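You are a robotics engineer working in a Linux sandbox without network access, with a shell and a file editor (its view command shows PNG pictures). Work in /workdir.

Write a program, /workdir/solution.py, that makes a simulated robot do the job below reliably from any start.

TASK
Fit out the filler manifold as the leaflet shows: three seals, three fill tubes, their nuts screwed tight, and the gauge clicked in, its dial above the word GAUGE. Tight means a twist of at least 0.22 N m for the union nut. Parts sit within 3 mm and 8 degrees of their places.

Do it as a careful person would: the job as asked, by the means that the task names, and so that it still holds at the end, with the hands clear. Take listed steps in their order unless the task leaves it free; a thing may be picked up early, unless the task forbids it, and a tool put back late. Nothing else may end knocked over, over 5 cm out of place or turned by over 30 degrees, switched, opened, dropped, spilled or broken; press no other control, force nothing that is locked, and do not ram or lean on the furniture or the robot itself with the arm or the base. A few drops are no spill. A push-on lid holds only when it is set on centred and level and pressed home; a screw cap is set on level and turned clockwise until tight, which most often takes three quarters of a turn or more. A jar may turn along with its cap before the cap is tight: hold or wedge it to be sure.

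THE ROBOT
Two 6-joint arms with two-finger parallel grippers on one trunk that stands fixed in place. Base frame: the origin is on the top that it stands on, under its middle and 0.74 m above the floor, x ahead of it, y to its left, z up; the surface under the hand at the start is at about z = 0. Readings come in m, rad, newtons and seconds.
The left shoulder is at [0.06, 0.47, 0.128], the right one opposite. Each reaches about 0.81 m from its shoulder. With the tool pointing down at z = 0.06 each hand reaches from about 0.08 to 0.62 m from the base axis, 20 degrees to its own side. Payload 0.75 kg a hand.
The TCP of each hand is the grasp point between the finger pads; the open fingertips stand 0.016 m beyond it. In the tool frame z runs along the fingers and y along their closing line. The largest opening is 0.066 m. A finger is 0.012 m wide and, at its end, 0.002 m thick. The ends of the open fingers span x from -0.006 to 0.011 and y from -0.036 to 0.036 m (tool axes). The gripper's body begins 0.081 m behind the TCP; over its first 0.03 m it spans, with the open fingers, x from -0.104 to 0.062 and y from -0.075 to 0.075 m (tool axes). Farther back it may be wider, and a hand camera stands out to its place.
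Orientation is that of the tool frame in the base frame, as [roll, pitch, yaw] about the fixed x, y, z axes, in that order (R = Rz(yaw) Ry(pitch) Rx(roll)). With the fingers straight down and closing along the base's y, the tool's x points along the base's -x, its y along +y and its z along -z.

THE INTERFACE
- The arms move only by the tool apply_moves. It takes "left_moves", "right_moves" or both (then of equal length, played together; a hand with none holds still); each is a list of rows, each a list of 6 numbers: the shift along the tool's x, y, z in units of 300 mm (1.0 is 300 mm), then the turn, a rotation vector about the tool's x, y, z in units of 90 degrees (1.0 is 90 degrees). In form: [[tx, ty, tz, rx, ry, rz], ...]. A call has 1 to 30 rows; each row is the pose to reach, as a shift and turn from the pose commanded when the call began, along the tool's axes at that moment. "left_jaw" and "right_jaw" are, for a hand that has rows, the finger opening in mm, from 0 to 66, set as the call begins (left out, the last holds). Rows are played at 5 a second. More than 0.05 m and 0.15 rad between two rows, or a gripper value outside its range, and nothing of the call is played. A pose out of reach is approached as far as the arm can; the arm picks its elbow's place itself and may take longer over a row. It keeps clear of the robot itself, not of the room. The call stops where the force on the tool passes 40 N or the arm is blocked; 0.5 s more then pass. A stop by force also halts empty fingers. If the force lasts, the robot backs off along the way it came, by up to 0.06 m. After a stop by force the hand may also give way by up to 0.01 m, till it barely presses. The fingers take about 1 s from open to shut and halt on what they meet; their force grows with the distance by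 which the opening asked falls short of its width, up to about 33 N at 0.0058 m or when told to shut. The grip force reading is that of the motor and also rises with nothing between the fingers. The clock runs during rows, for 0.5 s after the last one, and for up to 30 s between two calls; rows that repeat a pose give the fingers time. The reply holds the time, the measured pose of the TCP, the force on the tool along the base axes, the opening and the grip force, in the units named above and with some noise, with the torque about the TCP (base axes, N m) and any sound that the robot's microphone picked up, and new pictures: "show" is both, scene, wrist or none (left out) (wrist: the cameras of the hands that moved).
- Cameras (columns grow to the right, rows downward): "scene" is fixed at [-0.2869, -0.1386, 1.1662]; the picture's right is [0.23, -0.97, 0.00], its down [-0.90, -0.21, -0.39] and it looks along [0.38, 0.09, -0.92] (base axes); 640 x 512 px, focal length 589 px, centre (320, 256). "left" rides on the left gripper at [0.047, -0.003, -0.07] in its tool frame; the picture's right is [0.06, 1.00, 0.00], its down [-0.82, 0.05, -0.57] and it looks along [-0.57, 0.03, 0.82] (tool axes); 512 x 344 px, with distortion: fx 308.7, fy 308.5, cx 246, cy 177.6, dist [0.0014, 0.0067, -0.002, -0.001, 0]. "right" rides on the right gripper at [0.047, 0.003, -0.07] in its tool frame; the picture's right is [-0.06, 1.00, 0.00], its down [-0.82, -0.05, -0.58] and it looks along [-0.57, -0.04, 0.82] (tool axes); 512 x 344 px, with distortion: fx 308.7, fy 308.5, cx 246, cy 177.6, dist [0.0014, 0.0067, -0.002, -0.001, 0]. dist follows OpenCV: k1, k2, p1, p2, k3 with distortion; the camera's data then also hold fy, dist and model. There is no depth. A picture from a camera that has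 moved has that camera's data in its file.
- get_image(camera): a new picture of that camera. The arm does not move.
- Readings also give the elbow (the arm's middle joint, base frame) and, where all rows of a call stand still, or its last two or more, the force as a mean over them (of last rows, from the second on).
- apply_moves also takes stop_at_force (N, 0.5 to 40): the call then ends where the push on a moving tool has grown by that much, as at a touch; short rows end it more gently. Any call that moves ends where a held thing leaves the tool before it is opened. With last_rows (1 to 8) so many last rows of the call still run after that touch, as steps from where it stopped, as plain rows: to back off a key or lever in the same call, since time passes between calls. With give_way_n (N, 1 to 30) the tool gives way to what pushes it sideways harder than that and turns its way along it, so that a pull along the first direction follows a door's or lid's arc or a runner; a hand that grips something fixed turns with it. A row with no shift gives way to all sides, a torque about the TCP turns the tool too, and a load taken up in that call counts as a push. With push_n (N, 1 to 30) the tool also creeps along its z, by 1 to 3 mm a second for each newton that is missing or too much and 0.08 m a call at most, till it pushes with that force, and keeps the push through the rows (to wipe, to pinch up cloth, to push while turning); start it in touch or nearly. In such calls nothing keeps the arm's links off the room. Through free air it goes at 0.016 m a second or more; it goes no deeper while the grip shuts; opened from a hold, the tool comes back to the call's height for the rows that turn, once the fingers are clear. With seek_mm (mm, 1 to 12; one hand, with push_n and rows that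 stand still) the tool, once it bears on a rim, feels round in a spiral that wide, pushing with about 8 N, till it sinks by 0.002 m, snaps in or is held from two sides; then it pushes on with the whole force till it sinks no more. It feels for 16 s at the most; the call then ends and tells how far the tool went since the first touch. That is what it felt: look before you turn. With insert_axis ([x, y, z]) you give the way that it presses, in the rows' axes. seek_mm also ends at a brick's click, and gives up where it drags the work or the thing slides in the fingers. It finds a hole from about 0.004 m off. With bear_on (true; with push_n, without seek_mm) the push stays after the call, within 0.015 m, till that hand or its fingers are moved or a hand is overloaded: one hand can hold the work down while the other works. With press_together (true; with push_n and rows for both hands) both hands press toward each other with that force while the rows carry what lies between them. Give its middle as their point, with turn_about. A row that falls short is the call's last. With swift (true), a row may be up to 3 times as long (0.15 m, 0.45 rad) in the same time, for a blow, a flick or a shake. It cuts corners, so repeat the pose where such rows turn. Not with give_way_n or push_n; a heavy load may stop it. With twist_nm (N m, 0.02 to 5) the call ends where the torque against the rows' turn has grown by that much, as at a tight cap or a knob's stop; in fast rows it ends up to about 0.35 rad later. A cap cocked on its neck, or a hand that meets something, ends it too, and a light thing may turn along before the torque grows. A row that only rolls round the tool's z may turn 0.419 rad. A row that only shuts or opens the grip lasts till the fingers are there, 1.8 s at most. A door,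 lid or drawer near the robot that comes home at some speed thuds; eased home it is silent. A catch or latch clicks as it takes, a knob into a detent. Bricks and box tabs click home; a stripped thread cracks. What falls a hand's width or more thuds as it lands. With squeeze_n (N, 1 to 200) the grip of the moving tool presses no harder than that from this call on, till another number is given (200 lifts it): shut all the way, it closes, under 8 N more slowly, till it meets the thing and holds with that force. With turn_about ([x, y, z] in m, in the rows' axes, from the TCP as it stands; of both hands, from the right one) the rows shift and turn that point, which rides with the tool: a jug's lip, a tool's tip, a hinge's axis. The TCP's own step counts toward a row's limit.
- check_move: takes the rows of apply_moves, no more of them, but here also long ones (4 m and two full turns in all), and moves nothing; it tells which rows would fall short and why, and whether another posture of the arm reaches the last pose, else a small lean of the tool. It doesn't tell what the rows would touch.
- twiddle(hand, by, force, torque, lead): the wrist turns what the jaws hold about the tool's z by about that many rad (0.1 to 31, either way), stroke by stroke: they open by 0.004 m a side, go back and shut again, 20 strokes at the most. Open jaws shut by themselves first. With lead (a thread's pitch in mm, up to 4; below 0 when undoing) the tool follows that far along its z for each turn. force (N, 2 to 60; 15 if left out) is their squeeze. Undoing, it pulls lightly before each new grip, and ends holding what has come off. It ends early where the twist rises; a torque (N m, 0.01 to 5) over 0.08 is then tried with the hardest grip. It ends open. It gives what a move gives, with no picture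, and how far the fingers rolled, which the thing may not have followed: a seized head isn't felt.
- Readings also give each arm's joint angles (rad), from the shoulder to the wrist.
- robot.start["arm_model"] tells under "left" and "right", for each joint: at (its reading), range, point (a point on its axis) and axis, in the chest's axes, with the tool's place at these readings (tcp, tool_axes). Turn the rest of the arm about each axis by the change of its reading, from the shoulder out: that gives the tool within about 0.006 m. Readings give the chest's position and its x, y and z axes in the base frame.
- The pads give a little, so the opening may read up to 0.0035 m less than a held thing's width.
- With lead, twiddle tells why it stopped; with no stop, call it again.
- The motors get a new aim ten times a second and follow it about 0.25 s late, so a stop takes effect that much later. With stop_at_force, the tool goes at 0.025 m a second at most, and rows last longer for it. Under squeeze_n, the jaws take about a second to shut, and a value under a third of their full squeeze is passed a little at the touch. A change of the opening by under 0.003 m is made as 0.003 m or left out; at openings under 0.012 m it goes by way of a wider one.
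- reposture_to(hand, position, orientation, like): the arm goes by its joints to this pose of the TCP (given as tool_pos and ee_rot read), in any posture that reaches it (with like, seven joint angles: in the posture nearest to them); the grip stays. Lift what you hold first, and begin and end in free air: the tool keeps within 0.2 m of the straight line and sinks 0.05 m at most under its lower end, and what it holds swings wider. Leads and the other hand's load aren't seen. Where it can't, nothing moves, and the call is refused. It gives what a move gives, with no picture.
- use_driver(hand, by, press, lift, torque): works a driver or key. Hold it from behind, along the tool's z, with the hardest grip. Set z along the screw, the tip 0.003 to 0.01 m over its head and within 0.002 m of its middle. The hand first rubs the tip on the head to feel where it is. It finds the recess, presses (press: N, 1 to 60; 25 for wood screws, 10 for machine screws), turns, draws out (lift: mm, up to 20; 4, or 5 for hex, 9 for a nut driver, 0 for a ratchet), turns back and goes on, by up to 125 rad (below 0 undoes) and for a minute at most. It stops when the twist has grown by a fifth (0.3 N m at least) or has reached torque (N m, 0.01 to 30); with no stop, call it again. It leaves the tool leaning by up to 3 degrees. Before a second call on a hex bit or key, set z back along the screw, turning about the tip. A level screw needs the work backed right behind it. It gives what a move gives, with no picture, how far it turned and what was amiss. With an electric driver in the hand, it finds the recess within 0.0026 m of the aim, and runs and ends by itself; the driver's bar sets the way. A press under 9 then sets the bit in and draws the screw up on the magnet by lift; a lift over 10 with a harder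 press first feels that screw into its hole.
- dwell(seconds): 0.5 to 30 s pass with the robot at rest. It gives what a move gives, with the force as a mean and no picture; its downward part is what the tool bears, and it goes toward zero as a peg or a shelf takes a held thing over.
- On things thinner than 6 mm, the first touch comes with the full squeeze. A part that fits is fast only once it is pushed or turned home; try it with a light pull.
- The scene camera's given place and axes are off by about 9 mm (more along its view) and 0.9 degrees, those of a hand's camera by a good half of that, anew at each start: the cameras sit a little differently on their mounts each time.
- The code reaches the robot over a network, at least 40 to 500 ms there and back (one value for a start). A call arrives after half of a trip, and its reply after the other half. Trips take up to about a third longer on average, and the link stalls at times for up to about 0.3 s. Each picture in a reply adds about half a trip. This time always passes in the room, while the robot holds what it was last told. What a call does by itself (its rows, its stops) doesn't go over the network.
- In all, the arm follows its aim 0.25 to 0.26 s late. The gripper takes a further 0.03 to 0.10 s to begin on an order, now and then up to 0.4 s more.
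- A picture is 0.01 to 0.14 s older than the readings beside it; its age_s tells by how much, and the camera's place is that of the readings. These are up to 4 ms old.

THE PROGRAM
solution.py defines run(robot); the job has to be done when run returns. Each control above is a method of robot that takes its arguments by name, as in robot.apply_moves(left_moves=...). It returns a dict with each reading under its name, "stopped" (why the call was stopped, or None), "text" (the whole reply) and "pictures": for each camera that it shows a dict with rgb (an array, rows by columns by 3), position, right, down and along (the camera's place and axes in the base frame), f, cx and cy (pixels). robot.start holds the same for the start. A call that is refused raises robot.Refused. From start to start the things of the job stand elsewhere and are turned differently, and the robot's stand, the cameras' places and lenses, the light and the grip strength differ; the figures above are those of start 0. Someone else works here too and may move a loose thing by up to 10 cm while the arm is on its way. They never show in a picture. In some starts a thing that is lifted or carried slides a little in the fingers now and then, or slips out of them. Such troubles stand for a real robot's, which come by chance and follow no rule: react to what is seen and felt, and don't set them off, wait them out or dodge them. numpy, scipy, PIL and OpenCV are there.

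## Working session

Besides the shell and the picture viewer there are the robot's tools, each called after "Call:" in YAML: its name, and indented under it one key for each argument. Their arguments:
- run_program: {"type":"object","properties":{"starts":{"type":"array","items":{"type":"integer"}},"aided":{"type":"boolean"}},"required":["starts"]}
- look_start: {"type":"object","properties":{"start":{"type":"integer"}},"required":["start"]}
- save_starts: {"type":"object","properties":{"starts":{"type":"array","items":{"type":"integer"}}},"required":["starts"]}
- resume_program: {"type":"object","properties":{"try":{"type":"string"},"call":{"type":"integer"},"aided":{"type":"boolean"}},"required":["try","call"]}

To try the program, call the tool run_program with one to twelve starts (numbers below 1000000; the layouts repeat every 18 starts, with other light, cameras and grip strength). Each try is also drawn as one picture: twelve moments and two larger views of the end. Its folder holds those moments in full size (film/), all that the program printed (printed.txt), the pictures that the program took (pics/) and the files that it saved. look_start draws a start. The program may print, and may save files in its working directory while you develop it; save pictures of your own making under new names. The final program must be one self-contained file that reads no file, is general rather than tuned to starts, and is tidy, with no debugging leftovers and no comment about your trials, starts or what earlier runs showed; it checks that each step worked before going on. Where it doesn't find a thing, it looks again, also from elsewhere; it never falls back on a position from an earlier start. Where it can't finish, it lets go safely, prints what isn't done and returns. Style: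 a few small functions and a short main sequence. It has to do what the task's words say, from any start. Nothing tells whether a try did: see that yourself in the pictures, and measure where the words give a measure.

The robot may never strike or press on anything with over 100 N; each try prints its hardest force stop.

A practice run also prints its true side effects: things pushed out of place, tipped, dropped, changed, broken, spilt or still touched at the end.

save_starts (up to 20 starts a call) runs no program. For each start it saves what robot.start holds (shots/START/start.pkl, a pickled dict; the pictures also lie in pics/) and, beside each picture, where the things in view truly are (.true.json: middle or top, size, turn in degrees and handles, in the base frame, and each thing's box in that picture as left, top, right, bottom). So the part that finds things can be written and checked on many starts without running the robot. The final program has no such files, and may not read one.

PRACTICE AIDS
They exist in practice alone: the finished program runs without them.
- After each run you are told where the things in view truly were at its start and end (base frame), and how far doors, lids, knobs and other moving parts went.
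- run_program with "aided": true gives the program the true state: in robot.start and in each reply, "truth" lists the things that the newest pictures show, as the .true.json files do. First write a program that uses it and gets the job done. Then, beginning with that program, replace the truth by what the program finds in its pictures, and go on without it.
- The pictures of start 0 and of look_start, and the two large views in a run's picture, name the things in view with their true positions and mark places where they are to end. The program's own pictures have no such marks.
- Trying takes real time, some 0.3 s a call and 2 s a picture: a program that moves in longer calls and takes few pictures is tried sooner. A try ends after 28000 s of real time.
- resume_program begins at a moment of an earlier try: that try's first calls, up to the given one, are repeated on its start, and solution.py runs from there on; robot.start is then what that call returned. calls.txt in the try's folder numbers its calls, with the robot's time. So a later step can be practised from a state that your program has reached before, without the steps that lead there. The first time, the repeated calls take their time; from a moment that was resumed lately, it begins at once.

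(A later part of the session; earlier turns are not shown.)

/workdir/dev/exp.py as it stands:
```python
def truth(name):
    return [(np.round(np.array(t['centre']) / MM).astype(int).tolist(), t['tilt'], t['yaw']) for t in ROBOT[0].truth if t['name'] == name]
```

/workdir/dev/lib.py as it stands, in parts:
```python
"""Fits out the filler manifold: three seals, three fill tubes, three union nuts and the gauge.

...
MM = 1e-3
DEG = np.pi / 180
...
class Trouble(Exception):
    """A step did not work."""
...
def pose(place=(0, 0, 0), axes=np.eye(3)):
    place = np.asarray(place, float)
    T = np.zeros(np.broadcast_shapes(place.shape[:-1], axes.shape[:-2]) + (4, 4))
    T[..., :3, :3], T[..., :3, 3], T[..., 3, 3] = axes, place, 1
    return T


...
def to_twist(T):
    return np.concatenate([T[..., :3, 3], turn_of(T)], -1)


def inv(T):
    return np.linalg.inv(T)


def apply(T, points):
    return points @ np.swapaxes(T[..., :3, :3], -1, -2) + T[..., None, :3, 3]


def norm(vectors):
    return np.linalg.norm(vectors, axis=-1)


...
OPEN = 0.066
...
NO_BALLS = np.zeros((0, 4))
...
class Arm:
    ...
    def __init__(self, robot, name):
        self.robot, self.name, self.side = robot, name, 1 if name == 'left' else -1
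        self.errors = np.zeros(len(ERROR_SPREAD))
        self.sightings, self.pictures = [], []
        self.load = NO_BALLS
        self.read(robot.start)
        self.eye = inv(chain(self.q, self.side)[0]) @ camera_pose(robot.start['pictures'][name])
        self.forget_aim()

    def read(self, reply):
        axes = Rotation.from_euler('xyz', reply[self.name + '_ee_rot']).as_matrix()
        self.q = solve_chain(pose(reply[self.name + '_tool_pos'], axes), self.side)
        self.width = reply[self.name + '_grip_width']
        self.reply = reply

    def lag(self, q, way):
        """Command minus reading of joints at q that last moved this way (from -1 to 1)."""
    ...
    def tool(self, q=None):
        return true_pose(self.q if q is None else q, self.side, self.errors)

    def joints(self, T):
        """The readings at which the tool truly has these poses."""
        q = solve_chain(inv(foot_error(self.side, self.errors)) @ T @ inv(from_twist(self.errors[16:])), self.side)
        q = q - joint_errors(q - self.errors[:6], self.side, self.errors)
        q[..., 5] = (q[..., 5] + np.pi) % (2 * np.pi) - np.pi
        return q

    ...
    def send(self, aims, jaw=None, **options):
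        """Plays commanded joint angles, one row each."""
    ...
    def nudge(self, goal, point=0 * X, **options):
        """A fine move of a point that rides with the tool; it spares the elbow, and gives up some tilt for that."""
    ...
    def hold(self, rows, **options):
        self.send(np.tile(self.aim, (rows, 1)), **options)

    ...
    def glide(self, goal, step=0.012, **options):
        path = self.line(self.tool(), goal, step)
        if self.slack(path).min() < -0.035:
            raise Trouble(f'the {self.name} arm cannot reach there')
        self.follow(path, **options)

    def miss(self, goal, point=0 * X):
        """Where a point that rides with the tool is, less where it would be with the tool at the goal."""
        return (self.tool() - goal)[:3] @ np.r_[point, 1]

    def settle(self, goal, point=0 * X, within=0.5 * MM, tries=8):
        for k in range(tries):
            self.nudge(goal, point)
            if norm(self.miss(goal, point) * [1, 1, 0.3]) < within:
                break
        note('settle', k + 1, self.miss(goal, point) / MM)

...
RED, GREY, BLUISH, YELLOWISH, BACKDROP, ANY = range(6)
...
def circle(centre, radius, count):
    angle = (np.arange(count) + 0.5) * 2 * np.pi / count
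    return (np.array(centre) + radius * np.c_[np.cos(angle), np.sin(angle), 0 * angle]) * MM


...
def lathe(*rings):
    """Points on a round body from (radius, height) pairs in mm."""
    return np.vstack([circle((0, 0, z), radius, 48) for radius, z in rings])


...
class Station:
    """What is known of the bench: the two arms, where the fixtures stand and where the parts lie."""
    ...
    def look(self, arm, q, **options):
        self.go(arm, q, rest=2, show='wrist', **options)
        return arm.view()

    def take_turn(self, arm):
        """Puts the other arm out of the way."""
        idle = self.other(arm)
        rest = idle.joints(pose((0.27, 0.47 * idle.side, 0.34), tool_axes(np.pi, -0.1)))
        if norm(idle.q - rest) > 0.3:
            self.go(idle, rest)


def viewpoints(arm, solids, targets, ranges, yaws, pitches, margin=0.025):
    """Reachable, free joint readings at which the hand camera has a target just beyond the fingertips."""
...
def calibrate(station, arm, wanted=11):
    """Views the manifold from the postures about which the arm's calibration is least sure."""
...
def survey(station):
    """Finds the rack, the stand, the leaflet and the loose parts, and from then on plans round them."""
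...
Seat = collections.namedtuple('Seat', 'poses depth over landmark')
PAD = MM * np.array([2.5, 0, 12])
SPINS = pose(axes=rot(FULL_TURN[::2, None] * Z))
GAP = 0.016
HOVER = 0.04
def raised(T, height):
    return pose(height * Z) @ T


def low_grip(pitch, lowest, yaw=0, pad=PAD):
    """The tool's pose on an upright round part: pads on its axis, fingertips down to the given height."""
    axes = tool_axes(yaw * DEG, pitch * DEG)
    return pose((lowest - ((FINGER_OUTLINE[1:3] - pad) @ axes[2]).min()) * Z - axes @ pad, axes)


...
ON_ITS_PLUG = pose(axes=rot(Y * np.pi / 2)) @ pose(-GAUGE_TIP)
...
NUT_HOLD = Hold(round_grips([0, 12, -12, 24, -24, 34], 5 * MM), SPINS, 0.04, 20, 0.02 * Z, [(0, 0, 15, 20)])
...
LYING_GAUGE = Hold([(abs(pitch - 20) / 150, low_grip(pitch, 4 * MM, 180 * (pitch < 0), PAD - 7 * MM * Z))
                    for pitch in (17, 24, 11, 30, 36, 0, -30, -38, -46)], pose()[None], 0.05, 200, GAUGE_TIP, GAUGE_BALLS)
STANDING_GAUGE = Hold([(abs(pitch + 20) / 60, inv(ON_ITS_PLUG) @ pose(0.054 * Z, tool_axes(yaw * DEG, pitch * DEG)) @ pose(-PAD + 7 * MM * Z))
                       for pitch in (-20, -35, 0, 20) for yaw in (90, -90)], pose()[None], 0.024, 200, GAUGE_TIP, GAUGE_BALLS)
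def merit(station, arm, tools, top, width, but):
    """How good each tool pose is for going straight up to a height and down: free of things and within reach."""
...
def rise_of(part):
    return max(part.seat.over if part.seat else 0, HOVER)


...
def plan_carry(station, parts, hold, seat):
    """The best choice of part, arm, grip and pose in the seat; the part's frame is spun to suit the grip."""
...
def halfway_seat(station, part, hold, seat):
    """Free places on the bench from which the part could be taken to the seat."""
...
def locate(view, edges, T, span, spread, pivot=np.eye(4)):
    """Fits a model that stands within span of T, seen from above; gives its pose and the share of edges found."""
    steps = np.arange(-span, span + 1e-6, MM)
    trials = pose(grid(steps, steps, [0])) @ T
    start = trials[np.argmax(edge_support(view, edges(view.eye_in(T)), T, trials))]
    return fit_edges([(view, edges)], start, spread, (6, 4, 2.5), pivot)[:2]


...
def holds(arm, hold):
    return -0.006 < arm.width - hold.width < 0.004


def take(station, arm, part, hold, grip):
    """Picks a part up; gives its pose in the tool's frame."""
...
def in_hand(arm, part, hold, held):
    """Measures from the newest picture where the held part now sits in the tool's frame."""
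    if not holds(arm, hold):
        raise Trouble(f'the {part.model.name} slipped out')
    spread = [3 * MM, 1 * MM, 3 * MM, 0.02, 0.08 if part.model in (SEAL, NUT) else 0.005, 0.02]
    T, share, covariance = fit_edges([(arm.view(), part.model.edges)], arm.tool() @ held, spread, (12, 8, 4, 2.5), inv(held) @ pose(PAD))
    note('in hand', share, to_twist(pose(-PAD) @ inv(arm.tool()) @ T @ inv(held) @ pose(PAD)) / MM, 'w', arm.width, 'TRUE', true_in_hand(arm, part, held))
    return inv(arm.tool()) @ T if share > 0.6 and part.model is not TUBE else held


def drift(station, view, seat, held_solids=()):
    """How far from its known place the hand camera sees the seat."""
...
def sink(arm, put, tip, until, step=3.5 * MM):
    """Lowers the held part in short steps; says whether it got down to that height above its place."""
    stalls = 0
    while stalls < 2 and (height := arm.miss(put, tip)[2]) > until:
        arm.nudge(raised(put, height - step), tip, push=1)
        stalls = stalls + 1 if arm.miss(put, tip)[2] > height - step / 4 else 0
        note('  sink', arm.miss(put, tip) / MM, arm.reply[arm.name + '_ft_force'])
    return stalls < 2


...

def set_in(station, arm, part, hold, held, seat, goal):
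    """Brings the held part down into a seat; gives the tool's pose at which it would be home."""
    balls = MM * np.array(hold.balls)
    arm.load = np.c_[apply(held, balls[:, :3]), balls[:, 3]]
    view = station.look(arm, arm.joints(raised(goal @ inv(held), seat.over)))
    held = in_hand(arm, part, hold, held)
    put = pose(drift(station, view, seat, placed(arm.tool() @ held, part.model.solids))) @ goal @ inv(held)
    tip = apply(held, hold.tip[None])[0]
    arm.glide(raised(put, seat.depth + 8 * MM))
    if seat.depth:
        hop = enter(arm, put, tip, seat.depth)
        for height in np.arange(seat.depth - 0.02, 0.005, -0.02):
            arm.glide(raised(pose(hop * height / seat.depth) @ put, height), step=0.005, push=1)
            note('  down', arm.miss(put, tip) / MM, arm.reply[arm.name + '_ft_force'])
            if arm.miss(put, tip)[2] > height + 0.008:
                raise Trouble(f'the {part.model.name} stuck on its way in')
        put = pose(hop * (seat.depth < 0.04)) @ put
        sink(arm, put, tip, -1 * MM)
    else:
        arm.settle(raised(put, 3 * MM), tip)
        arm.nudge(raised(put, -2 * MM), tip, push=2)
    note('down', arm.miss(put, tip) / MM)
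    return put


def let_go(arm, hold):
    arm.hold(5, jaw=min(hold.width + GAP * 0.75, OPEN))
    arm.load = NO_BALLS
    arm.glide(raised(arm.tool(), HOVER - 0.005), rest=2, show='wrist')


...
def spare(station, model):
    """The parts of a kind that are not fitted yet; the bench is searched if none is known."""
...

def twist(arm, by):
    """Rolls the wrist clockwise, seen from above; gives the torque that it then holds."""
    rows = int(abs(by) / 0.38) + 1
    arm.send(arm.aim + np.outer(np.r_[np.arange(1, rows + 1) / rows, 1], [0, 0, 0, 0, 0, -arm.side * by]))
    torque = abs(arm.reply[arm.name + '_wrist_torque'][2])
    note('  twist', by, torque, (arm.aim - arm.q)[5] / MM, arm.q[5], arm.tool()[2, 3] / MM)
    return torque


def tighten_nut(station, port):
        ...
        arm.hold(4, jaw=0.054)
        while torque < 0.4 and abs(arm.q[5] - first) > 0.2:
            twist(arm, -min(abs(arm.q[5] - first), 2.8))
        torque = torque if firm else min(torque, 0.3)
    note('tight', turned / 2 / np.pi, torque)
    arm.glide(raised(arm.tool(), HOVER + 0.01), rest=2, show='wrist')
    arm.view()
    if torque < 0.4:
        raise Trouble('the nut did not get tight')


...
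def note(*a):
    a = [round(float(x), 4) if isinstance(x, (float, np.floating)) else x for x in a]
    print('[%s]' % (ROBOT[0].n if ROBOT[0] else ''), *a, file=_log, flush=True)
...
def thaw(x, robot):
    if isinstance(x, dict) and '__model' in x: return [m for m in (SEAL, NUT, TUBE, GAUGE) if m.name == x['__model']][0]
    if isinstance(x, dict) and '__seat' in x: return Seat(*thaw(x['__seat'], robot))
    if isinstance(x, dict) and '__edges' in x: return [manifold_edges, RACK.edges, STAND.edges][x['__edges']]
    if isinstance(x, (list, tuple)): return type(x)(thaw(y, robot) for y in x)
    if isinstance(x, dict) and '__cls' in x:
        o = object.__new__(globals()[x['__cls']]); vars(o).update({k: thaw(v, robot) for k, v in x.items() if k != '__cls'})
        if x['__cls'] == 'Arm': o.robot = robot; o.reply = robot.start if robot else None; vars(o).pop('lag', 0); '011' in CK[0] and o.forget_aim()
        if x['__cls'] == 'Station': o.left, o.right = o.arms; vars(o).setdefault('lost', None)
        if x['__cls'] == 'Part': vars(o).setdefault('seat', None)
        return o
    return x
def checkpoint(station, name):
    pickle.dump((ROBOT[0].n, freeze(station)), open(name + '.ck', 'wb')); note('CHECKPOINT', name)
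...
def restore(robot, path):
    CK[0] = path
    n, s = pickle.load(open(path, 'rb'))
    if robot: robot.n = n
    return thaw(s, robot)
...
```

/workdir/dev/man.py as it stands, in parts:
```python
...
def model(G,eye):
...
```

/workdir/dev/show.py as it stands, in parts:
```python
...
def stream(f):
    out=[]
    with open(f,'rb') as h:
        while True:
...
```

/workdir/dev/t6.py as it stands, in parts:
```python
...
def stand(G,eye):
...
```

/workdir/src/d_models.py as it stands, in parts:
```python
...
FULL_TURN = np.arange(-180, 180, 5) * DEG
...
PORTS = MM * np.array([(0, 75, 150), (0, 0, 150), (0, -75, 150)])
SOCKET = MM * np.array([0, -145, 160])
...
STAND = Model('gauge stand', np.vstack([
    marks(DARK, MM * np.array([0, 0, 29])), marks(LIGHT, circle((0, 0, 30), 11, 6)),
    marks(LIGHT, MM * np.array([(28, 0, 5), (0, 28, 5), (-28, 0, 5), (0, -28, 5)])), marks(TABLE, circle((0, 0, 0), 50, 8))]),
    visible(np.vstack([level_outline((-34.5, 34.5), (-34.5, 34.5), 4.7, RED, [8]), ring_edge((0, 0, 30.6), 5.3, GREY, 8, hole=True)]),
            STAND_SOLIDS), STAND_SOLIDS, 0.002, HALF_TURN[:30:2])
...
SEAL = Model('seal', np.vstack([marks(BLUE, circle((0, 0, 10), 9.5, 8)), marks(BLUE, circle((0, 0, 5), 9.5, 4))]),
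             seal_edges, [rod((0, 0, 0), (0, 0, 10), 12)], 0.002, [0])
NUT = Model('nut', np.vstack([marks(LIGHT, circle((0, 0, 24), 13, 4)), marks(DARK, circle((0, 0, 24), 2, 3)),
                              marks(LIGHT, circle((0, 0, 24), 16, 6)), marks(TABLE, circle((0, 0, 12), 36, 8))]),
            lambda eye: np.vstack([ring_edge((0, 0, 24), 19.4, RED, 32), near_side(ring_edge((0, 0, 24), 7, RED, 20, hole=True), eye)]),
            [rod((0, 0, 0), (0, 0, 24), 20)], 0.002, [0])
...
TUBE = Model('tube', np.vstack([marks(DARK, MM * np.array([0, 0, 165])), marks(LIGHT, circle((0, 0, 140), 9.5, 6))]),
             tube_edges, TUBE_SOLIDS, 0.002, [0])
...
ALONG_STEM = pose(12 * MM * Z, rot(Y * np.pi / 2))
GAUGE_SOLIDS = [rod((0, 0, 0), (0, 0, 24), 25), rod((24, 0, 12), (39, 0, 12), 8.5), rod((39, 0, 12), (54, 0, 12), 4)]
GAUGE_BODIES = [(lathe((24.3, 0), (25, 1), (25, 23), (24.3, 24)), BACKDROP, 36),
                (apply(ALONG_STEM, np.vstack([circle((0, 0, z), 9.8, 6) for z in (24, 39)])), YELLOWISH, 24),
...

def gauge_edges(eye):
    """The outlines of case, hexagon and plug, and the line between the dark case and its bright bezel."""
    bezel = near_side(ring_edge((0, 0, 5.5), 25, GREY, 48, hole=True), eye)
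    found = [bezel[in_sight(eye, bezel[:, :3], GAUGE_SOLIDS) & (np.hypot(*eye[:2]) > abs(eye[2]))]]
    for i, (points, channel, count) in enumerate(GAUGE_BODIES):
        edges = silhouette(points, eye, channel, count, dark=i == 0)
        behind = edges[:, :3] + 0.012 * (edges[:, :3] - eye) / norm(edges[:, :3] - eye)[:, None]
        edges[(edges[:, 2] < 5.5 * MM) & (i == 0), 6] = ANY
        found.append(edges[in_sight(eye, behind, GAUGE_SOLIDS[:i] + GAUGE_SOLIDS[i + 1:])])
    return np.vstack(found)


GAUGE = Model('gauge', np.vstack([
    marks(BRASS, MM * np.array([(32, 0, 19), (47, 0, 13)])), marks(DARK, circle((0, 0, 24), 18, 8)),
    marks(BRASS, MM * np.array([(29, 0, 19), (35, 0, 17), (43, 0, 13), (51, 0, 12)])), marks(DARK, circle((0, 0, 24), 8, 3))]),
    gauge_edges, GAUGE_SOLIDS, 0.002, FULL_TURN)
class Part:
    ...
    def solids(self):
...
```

View /workdir/v/m.png

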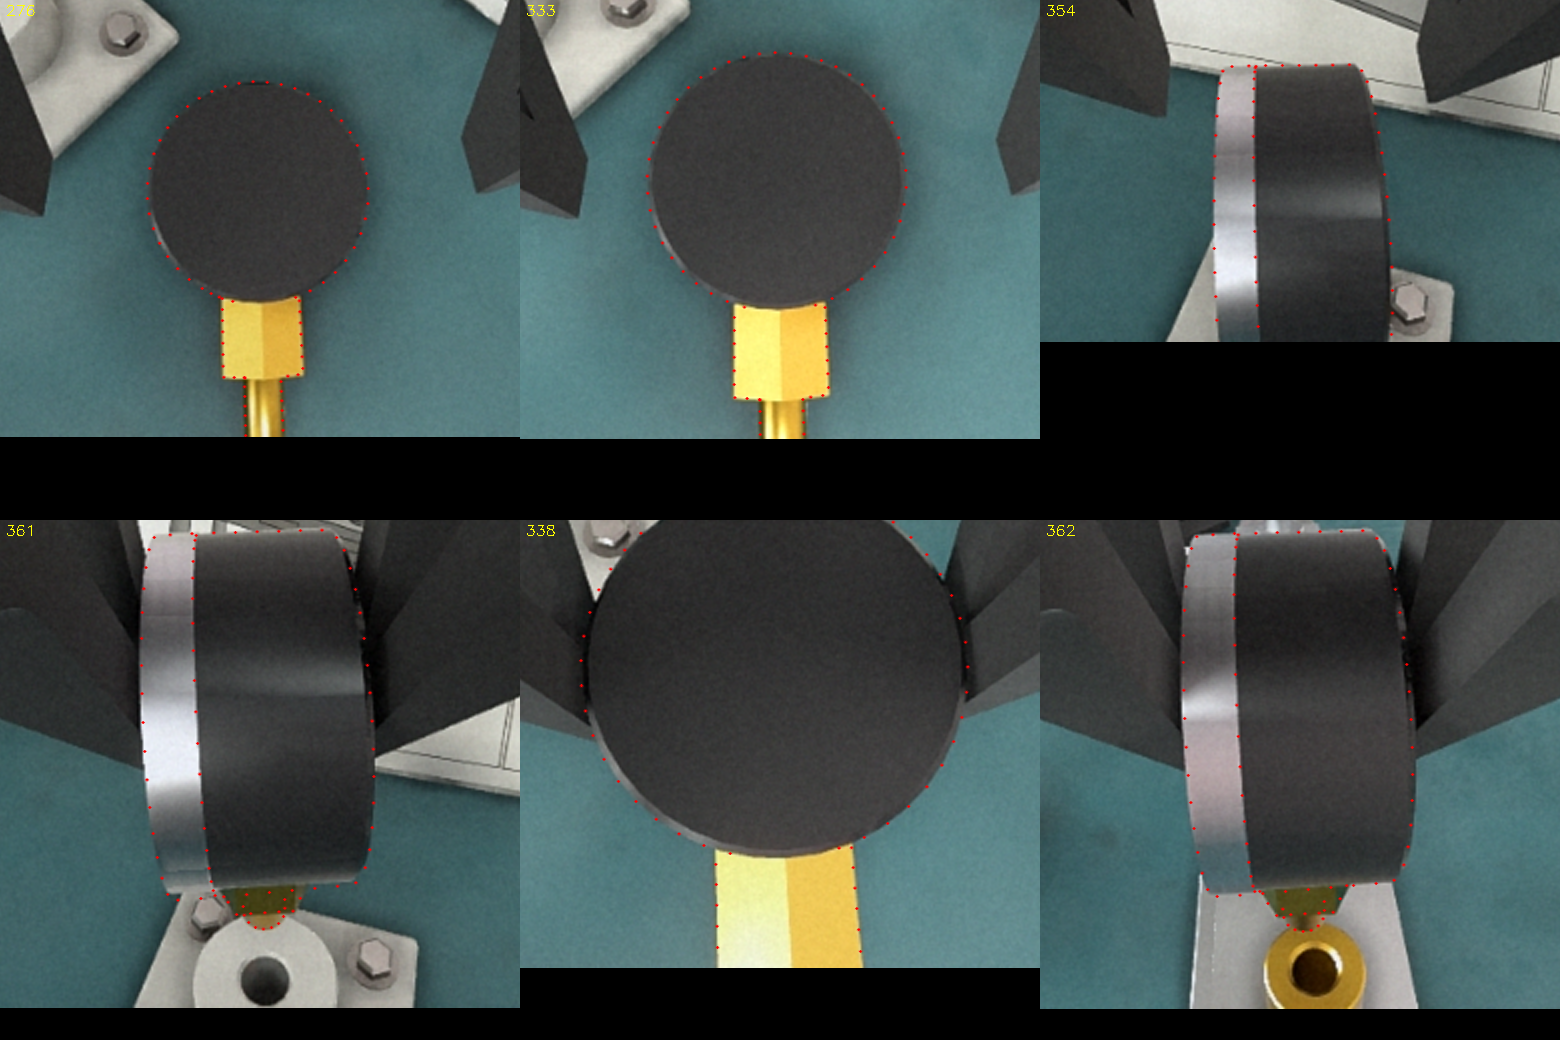

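```bash
cd /workdir; python3 - <<'E'
import sys; sys.path.insert(0,'dev')
from show import *
c={n:r for n,_,_,r in stream('runs/024_start0/calls.pkl')}
print([k for k in c[377] if 'left' not in k and 'right' not in k], c[377].get('heard'))
p='src/d_models.py'; s=open(p).read()
a=s.index('GAUGE_BODIES ='); b=s.index('def gauge_edges')
s=s[:a]+'''GAUGE_BODIES = [(lathe((25.2, 0), (25.2, 5.5), (24.9, 23.2), (24.2, 24)), BACKDROP, 48),
                (apply(ALONG_STEM, np.vstack([circle((0, 0, z), 9.8, 6) for z in (23, 39)])[:, [1, 0, 2]]), YELLOWISH, 30),
                (apply(ALONG_STEM, lathe((4, 39), (4, 52), (2.6, 54))), YELLOWISH, 24)]


'''+s[b:]
open(p,'w').write(s)

p='src/b_arm.py'; s=open(p).read()
s=s.replace("        self.load = NO_BALLS\n        self.read","        self.load, self.heard = NO_BALLS, ''\n        self.read")
s=s.replace("        self.reply = reply\n","        self.reply = reply\n        self.heard += str(reply.get('heard', ''))\n")
open(p,'w').write(s)

p='dev/hook.py'; s=open(p).read()
s=s.replace("vars(o).pop('lag', 0);","vars(o).pop('lag', 0); o.heard = '';")
open(p,'w').write(s)

p='src/g_handle.py'; s=open(p).read()
a=s.index('def let_go')
s=s[:a]+'''def let_go(station, arm, part, hold):
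    station.parts.append(part)
    arm.load = NO_BALLS
    arm.hold(5, jaw=min(hold.width + GAP * 0.75, OPEN))
    arm.glide(raised(arm.tool(), HOVER - 0.005), rest=2, show='wrist')


def put_back(station, arm, part, hold, held, height):
    """Draws a part up to a height and returns it to where it was taken."""
    arm.glide(raised(arm.tool(), max(height - (arm.tool() @ held)[2, 3], 0)), step=0.006)
    set_in(station, arm, part, hold, held, part.seat or Seat(part.pose[None], 0, HOVER, None), part.pose)
    let_go(station, arm, part, hold)


def carry(station, parts, hold, seat, finish=None):
    """Takes one of the parts to the seat, and gives it and the arm, which ends just above it."""
    plan = plan_carry(station, parts, hold, seat)
    if plan is None:
        halfway = halfway_seat(station, parts[0], hold, seat)
        if plan_carry(station, parts, hold, halfway) is None:
            raise Trouble(f'no arm can take the {parts[0].model.name}')
        carry(station, parts, hold, halfway)[0].seat = None
        return carry(station, parts, hold, seat, finish)
    part, arm, grip, goal = plan
    held, clear = take(station, arm, part, hold, grip), part.pose[2, 3] + rise_of(part)
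    try:
        arm.glide(raised(arm.tool(), rise_of(part)), rest=2, show='wrist')
        held = in_hand(arm, part, hold, held)
        bring(station, arm, hold, held, seat, goal)
        clear = goal[2, 3] + seat.over
        put = set_in(station, arm, part, hold, held, seat, goal)
        if finish:
            finish(arm, put)
    except Trouble as trouble:
        note('carry trouble', trouble, arm.width)
        station.lost = arm.tool()[:3, 3]
        arm.hold(4)
        if holds(arm, hold):
            put_back(station, arm, part, hold, held, clear)
        arm.load = NO_BALLS
        raise
    part.pose, part.seat = goal, seat
    let_go(station, arm, part, hold)
    return part, arm


'''
s=s.replace('''def set_in(station, arm, part, hold, held, seat, goal):
    """Brings the held part down into a seat; gives the tool's pose at which it would be home."""
    balls = MM * np.array(hold.balls)
    arm.load = np.c_[apply(held, balls[:, :3]), balls[:, 3]]
    view = station.look(arm, arm.joints(raised(goal @ inv(held), seat.over)))
    held = in_hand(arm, part, hold, held)
    put = pose(drift(station, view, seat, placed''','''def bring(station, arm, hold, held, seat, goal):
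    """Carries the held part to where its way into the seat begins."""
    balls = MM * np.array(hold.balls)
    arm.load = np.c_[apply(held, balls[:, :3]), balls[:, 3]]
    station.look(arm, arm.joints(raised(goal @ inv(held), seat.over)))


def set_in(station, arm, part, hold, held, seat, goal):
    """Lowers the held part into the seat below it; gives the tool's pose at which it would be home."""
    held = in_hand(arm, part, hold, held)
    put = pose(drift(station, arm.view(), seat, placed''')
s=s.replace('''    set_in(station, arm, part, hold, held, part.seat or Seat(part.pose[None], 0, HOVER, None), part.pose)
''','''    seat = part.seat or Seat(part.pose[None], 0, HOVER, None)
    bring(station, arm, hold, held, seat, part.pose)
    set_in(station, arm, part, hold, held, seat, part.pose)
''')
s=s.replace("0.08 if part.model in (SEAL, NUT) else 0.005","0.005 if part.model is TUBE else 0.05")
s=s.replace("share > 0.6 and part.model is not TUBE","share > 0.45 and part.model is not TUBE")
open(p,'w').write(s)

p='src/h_job.py'; s=open(p).read()
a=s.index('def twist')
s=s[:a]+'''def twist(arm, by):
    """Rolls the wrist clockwise, seen from above; gives the torque that it then holds."""
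    rows = int(abs(by) / 0.38) + 1
    arm.send(arm.aim + np.outer(np.r_[np.arange(1, rows + 1) / rows, 1], [0, 0, 0, 0, 0, -arm.side * by]))
    return abs(arm.reply[arm.name + '_wrist_torque'][2])


def stroke(arm, grip, squeeze, limit, stride):
    """Grips the nut and turns it to the wrist's end or to a torque; gives the turn and the torque, with open jaws."""
    arm.settle(grip, PAD * Z, 0.8 * MM, 5)
    arm.hold(7, jaw=0, squeeze_n=squeeze)
    if not holds(arm, NUT_HOLD):
        raise Trouble('the fingers missed the nut')
    arm.nudge(raised(arm.tool(), -MM), PAD * Z, push=2)
    first, torque, log = arm.q[5], 0, []
    while torque < limit and (left := 2.75 + arm.q[5] * arm.side) > 0.3 and len(log) < 16:
        torque = twist(arm, min(stride if torque < 0.15 else stride / 2.5, left))
        log.append(torque)
    arm.send(np.r_[arm.aim[:5], arm.q[5]][None])
    arm.hold(4, jaw=0.054)
    note('stroke', abs(arm.q[5] - first), log)
    return abs(arm.q[5] - first), torque


def tighten_nut(station, port):
    """Runs the nut down with a light grip that slips at the stop, then tightens it with a firm one."""
    nut = min((part for part in station.parts if part.model is NUT), key=lambda part: norm(part.pose[:3, 3] - apply(station.manifold, port[None])))
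    tools = nut.pose @ SPINS @ low_grip(0, 4 * MM, pad=PAD * [0.3, 0, 1])
    arm = max(station.arms, key=lambda arm: np.median(merit(station, arm, tools, HOVER, 0.054, nut)))
    grip = tools[np.argmin(np.abs(arm.joints(tools)[:, 5] - 2.65 * arm.side))]
    station.take_turn(arm)
    view = station.look(arm, arm.joints(raised(grip, HOVER)), jaw=0.054)
    grip = pose(drift(station, view, nut.seat)) @ grip
    arm.glide(raised(grip, 0.008))
    turned, snug = 0, False
    for _ in range(10):
        turn, torque = stroke(arm, raised(grip, -min(turned / np.pi, 6) * MM), *((200, 0.42, 0.09) if snug else (18, 0.2, 1.3)))
        turned += turn
        if snug and torque >= 0.42:
            break
        snug = torque >= 0.2
        for _ in range(2):
            twist(arm, -turn / 2)
    else:
        raise Trouble('the nut did not get tight')
    note('tight', turned / 2 / np.pi, torque)
    arm.glide(raised(arm.tool(), HOVER + 0.01), rest=2, show='wrist')
    arm.view()


def click_in(arm, put):
    """Presses the plug home, harder each time; without a sound of the catch, a light pull has to show that it holds."""
    for force in (10, 16, 22, 28, 34, 0):
        if 'snap' in arm.heard or 'click' in arm.heard:
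            return arm.nudge(arm.tool(), PAD, push=0)
        arm.nudge(arm.tool(), PAD, push=force, rest=3)
        note('press', force, arm.miss(put, PAD) / MM, arm.reply[arm.name + '_ft_force'])
    low = arm.tool()
    for _ in range(2):
        arm.nudge(raised(arm.tool(), 2.5 * MM), PAD, push=0)
    if arm.miss(low, PAD)[2] > 2 * MM or arm.miss(put, PAD)[2] > 3 * MM:
        raise Trouble('the gauge did not click in')


def stand_seat(station):
    """Looks at the gauge's stand from close by."""
    arm = station.right
    options = viewpoints(arm, station.solids(arm), [station.stand[:3, 3]], (0.2, 0.25), FULL_TURN[::6], np.array([0, 15, 30]) * DEG)
    station.take_turn(arm)
    view = station.look(arm, options[np.argmin(norm(options - arm.q))], jaw=OPEN)
    T, share = locate(view, STAND.edges, station.stand, 0.006, [3 * MM, 3 * MM, MM, 1e-3, 1e-3, 0.05])
    note('stand', share, to_twist(inv(station.stand) @ T) / MM)
    station.stand = T if share > 0.5 else station.stand
    return Seat(station.stand @ pose(15.6 * MM * Z) @ SPINS @ ON_ITS_PLUG, 0.015, HOVER, None)


def fit_gauge(station):
    """Stands the gauge up in its stand, takes it again from above and clicks it in with its dial to the front."""
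    gauges = spare(station, GAUGE)
    if gauges[0].seat is None:
        gauges = [carry(station, gauges, LYING_GAUGE, stand_seat(station))[0]]
        checkpoint(station, 'stood')
    socket = Seat((station.manifold @ pose(SOCKET - 0.0135 * Z) @ ON_ITS_PLUG)[None], 0.0135, HOVER, (manifold_edges, station.manifold))
    station.left.heard = station.right.heard = ''
    gauge, arm = carry(station, gauges, STANDING_GAUGE, socket, click_in)
    gauge.fitted = True


def back_off(station):
    for arm in station.arms:
        if arm.tool()[2, 3] < 0.3:
            with contextlib.suppress(Trouble):
                arm.glide(raised(arm.tool(), 0.03))


def attempt(station, step, *details):
    for tries_left in range(4, -1, -1):
        try:
            return step(station, *details)
        except Trouble as trouble:
            note('TROUBLE', step.__name__, trouble)
            back_off(station)
            if not tries_left:
                raise


def get_ready(station):
    for arm in station.arms:
        calibrate(station, arm)
    survey(station)


STEPS = [('finding the manifold and the parts', get_ready),
         *[(f'the seal of head {k + 1}', fit_seal, PORTS[k]) for k in (0, 2, 1)],
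         *[(f'the tube of head {k + 1}', fit_tube, PORTS[k]) for k in (2, 1, 0)],
         *[(f'{what} the nut of head {k + 1}', step, PORTS[k]) for k in (0, 2, 1) for what, step in (('setting', fit_nut), ('tightening', tighten_nut))],
         ('the gauge', fit_gauge)]


E
cat > dev/full.py <<'E'
@harness
def run(robot):
    station, first = Station(robot), 0
    if RESUME:
        station, first = restore(robot, RESUME[0]), RESUME[1]
    for k, (name, step, *details) in list(enumerate(STEPS))[first:]:
        note('=====', name)
        try:
            attempt(station, step, *details)
        except Trouble as trouble:
            print('Not done:', name, trouble)
            break
        checkpoint(station, 's%d' % (k + 1))
    for arm in station.arms:
        station.take_turn(arm)
E
cat > dev/build.sh <<'E'
#!/bin/bash
# build.sh NAME [RUN STEP]
cd /workdir; cat src/*.py dev/hook.py > dev/lib.py; cat dev/lib.py dev/exp.py dev/$1.py > solution.py
if [ -n "$2" ]; then echo "RESUME = ('../$2/s$3.ck', $3)" >> solution.py; grep -h "CHECKPOINT s$3\$" runs/$2/notes.txt; else echo "RESUME = None" >> solution.py; fi
python3 -m py_compile solution.py && wc -l solution.py
E
dev/build.sh full
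```

```text
1513 solution.py
  File "<stdin>", line 101
    s=s[:a]+'''def twist(arm, by):
            ^
SyntaxError: unterminated triple-quoted string literal (detected at line 219)
```

Call:
run_program:
  starts: [1,2,3,4,5,6]
  aided: true

```text
start 1: the program ran to its end; ended at 0 s after 0 calls; force stops 0; side effects: none; picture: runs/025_start1/film.png
truly, at the start (base frame, m): tube seal middle [0.011, 0.093, 0.005], turned -125.0 degrees; fill tube middle [0.135, 0.26, 0.089], turned -90.0 degrees; tube seal middle [0.059, 0.063, 0.005], turned 86.0 degrees; fill tube middle [0.2, 0.26, 0.089], turned -90.0 degrees; tube seal middle [0.296, 0.189, 0.005], turned -47.0 degrees; fill tube middle [0.265, 0.26, 0.089], turned -90.0 degrees; union nut middle [0.246, -0.269, 0.012], turned -145.0 degrees; union nut middle [0.139, -0.018, 0.012], turned -118.0 degrees; union nut middle [0.037, -0.169, 0.012], turned 139.0 degrees; pressure gauge middle [0.323, -0.131, 0.012], turned -63.0 degrees; leaflet middle [0.514, -0.374, 0.133], turned -89.0 degrees
truly, at the end (base frame, m): tube seal middle [0.011, 0.093, 0.005], turned -125.0 degrees; fill tube middle [0.135, 0.26, 0.089], turned -90.0 degrees; tube seal middle [0.059, 0.063, 0.005], turned 86.0 degrees; fill tube middle [0.2, 0.26, 0.089], turned -90.0 degrees; tube seal middle [0.296, 0.189, 0.005], turned -47.0 degrees; fill tube middle [0.265, 0.26, 0.089], turned -90.0 degrees; union nut middle [0.246, -0.269, 0.012], turned -145.0 degrees; union nut middle [0.139, -0.018, 0.012], turned -118.0 degrees; union nut middle [0.037, -0.169, 0.012], turned 139.0 degrees; pressure gauge middle [0.323, -0.131, 0.012], turned -63.0 degrees; leaflet middle [0.514, -0.374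, 0.133], turned -89.0 degrees
r k, (name, step, *details) in list(enumerate(STEPS))[first:]:
                                                    ^^^^^
NameError: name 'STEPS' is not defined

start 2: the program ran to its end; ended at 0 s after 0 calls; force stops 0; side effects: none; picture: runs/025_start2/film.png
truly, at the start (base frame, m): tube seal middle [0.081, 0.121, 0.005], turned -116.0 degrees; fill tube middle [0.135, 0.26, 0.089], turned -90.0 degrees; tube seal middle [0.38, 0.16, 0.005], turned -41.0 degrees; fill tube middle [0.2, 0.26, 0.089], turned -90.0 degrees; tube seal middle [0.012, 0.136, 0.005], turned -128.0 degrees; fill tube middle [0.265, 0.26, 0.089], turned -90.0 degrees; union nut middle [0.336, -0.156, 0.012], turned 70.0 degrees; union nut middle [0.36, 0.032, 0.012], turned -130.0 degrees; union nut middle [-0.001, -0.309, 0.012], turned -171.0 degrees; pressure gauge middle [0.111, -0.147, 0.012], turned -55.0 degrees; leaflet middle [0.489, -0.378, 0.133], turned -87.0 degrees
truly, at the end (base frame, m): tube seal middle [0.081, 0.121, 0.005], turned -116.0 degrees; fill tube middle [0.135, 0.26, 0.089], turned -90.0 degrees; tube seal middle [0.38, 0.16, 0.005], turned -41.0 degrees; fill tube middle [0.2, 0.26, 0.089], turned -90.0 degrees; tube seal middle [0.012, 0.136, 0.005], turned -128.0 degrees; fill tube middle [0.265, 0.26, 0.089], turned -90.0 degrees; union nut middle [0.336, -0.156, 0.012], turned 70.0 degrees; union nut middle [0.36, 0.032, 0.012], turned -130.0 degrees; union nut middle [-0.001, -0.309, 0.012], turned -171.0 degrees; pressure gauge middle [0.111, -0.147, 0.012], turned -55.0 degrees; leaflet middle [0.489, -0.378, 0.133], turned -87.0 degrees
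r k, (name, step, *details) in list(enumerate(STEPS))[first:]:
                                                    ^^^^^
NameError: name 'STEPS' is not defined

start 3: the program ran to its end; ended at 0 s after 0 calls; force stops 0; side effects: none; picture: runs/025_start3/film.png
truly, at the start (base frame, m): tube seal middle [0.107, -0.157, 0.005], turned 21.0 degrees; fill tube middle [0.135, 0.21, 0.089], turned -90.0 degrees; tube seal middle [0.345, -0.229, 0.005], turned -107.0 degrees; fill tube middle [0.2, 0.21, 0.089], turned -90.0 degrees; tube seal middle [0.316, -0.184, 0.005], turned -174.0 degrees; fill tube middle [0.265, 0.21, 0.089], turned -90.0 degrees; union nut middle [0.097, -0.326, 0.012], turned 42.0 degrees; union nut middle [0.23, -0.323, 0.012], turned -173.0 degrees; union nut middle [0.024, -0.185, 0.012], turned -65.0 degrees; pressure gauge middle [0.307, -0.47, 0.018], turned 96.0 degrees; leaflet middle [0.499, -0.355, 0.133], turned -88.0 degrees
truly, at the end (base frame, m): tube seal middle [0.107, -0.157, 0.005], turned 21.0 degrees; fill tube middle [0.135, 0.21, 0.089], turned -90.0 degrees; tube seal middle [0.345, -0.229, 0.005], turned -107.0 degrees; fill tube middle [0.2, 0.21, 0.089], turned -90.0 degrees; tube seal middle [0.316, -0.184, 0.005], turned -174.0 degrees; fill tube middle [0.265, 0.21, 0.089], turned -90.0 degrees; union nut middle [0.097, -0.326, 0.012], turned 42.0 degrees; union nut middle [0.23, -0.323, 0.012], turned -173.0 degrees; union nut middle [0.024, -0.185, 0.012], turned -65.0 degrees; pressure gauge middle [0.307, -0.47, 0.018], turned 96.0 degrees; leaflet middle [0.499, -0.355, 0.133], turned -88.0 degrees
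r k, (name, step, *details) in list(enumerate(STEPS))[first:]:
                                                    ^^^^^
NameError: name 'STEPS' is not defined

start 4: the program ran to its end; ended at 0 s after 0 calls; force stops 0; side effects: none; picture: runs/025_start4/film.png
truly, at the start (base frame, m): tube seal middle [0.363, 0.122, 0.005], turned -86.0 degrees; fill tube middle [0.135, 0.26, 0.089], turned -90.0 degrees; tube seal middle [0.361, 0.19, 0.005], turned -110.0 degrees; fill tube middle [0.2, 0.26, 0.089], turned -90.0 degrees; tube seal middle [0.275, 0.05, 0.005], turned 114.0 degrees; fill tube middle [0.265, 0.26, 0.089], turned -90.0 degrees; union nut middle [0.146, -0.319, 0.012], turned 142.0 degrees; union nut middle [0.111, -0.085, 0.012], turned 65.0 degrees; union nut middle [0.334, -0.109, 0.012], turned -98.0 degrees; pressure gauge middle [0.049, -0.264, 0.012], turned 169.0 degrees; leaflet middle [0.48, -0.407, 0.133], turned -92.0 degrees
truly, at the end (base frame, m): tube seal middle [0.363, 0.122, 0.005], turned -86.0 degrees; fill tube middle [0.135, 0.26, 0.089], turned -90.0 degrees; tube seal middle [0.361, 0.19, 0.005], turned -110.0 degrees; fill tube middle [0.2, 0.26, 0.089], turned -90.0 degrees; tube seal middle [0.275, 0.05, 0.005], turned 114.0 degrees; fill tube middle [0.265, 0.26, 0.089], turned -90.0 degrees; union nut middle [0.146, -0.319, 0.012], turned 142.0 degrees; union nut middle [0.111, -0.085, 0.012], turned 65.0 degrees; union nut middle [0.334, -0.109, 0.012], turned -98.0 degrees; pressure gauge middle [0.049, -0.264, 0.012], turned 169.0 degrees; leaflet middle [0.48, -0.407, 0.133], turned -92.0 degrees
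r k, (name, step, *details) in list(enumerate(STEPS))[first:]:
                                                    ^^^^^
NameError: name 'STEPS' is not defined

start 5: the program ran to its end; ended at 0 s after 0 calls; force stops 0; side effects: none; picture: runs/025_start5/film.png
truly, at the start (base frame, m): tube seal middle [0.174, 0.348, 0.005], turned -164.0 degrees; fill tube middle [0.085, 0.21, 0.089], turned -90.0 degrees; tube seal middle [0.28, 0.066, 0.005], turned 155.0 degrees; fill tube middle [0.15, 0.21, 0.089], turned -90.0 degrees; tube seal middle [0.141, -0.354, 0.005], turned 21.0 degrees; fill tube middle [0.215, 0.21, 0.089], turned -90.0 degrees; union nut middle [0.234, -0.298, 0.012], turned -96.0 degrees; union nut middle [-0.039, -0.264, 0.012], turned -86.0 degrees; union nut middle [0.351, -0.114, 0.012], turned 110.0 degrees; pressure gauge middle [0.037, -0.254, 0.012], turned -176.0 degrees; leaflet middle [0.423, -0.48, 0.133], turned -88.0 degrees
truly, at the end (base frame, m): tube seal middle [0.174, 0.348, 0.005], turned -164.0 degrees; fill tube middle [0.085, 0.21, 0.089], turned -90.0 degrees; tube seal middle [0.28, 0.066, 0.005], turned 155.0 degrees; fill tube middle [0.15, 0.21, 0.089], turned -90.0 degrees; tube seal middle [0.141, -0.354, 0.005], turned 21.0 degrees; fill tube middle [0.215, 0.21, 0.089], turned -90.0 degrees; union nut middle [0.234, -0.298, 0.012], turned -96.0 degrees; union nut middle [-0.039, -0.264, 0.012], turned -86.0 degrees; union nut middle [0.351, -0.114, 0.012], turned 110.0 degrees; pressure gauge middle [0.037, -0.254, 0.012], turned -176.0 degrees; leaflet middle [0.423, -0.48, 0.133], turned -88.0 degrees
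r k, (name, step, *details) in list(enumerate(STEPS))[first:]:
                                                    ^^^^^
NameError: name 'STEPS' is not defined

start 6: the program ran to its end; ended at 0 s after 0 calls; force stops 0; side effects: none; picture: runs/025_start6/film.png
truly, at the start (base frame, m): tube seal middle [0.225, 0.19, 0.005], turned 21.0 degrees; fill tube middle [0.135, 0.26, 0.089], turned -90.0 degrees; tube seal middle [0.093, -0.041, 0.005], turned 106.0 degrees; fill tube middle [0.2, 0.26, 0.089], turned -90.0 degrees; tube seal middle [0.1, -0.223, 0.005], turned -170.0 degrees; fill tube middle [0.265, 0.26, 0.089], turned -90.0 degrees; union nut middle [0.082, -0.141, 0.012], turned 62.0 degrees; union nut middle [0.327, 0.054, 0.012], turned 61.0 degrees; union nut middle [0.33, -0.3, 0.012], turned -10.0 degrees; pressure gauge middle [0.285, -0.208, 0.015], turned -58.0 degrees; leaflet middle [0.509, -0.386, 0.133], turned -88.0 degrees
truly, at the end (base frame, m): tube seal middle [0.225, 0.19, 0.005], turned 21.0 degrees; fill tube middle [0.135, 0.26, 0.089], turned -90.0 degrees; tube seal middle [0.093, -0.041, 0.005], turned 106.0 degrees; fill tube middle [0.2, 0.26, 0.089], turned -90.0 degrees; tube seal middle [0.1, -0.223, 0.005], turned -170.0 degrees; fill tube middle [0.265, 0.26, 0.089], turned -90.0 degrees; union nut middle [0.082, -0.141, 0.012], turned 62.0 degrees; union nut middle [0.327, 0.054, 0.012], turned 61.0 degrees; union nut middle [0.33, -0.3, 0.012], turned -10.0 degrees; pressure gauge middle [0.285, -0.208, 0.015], turned -58.0 degrees; leaflet middle [0.509, -0.386, 0.133], turned -88.0 degrees
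r k, (name, step, *details) in list(enumerate(STEPS))[first:]:
                                                    ^^^^^
NameError: name 'STEPS' is not defined
```

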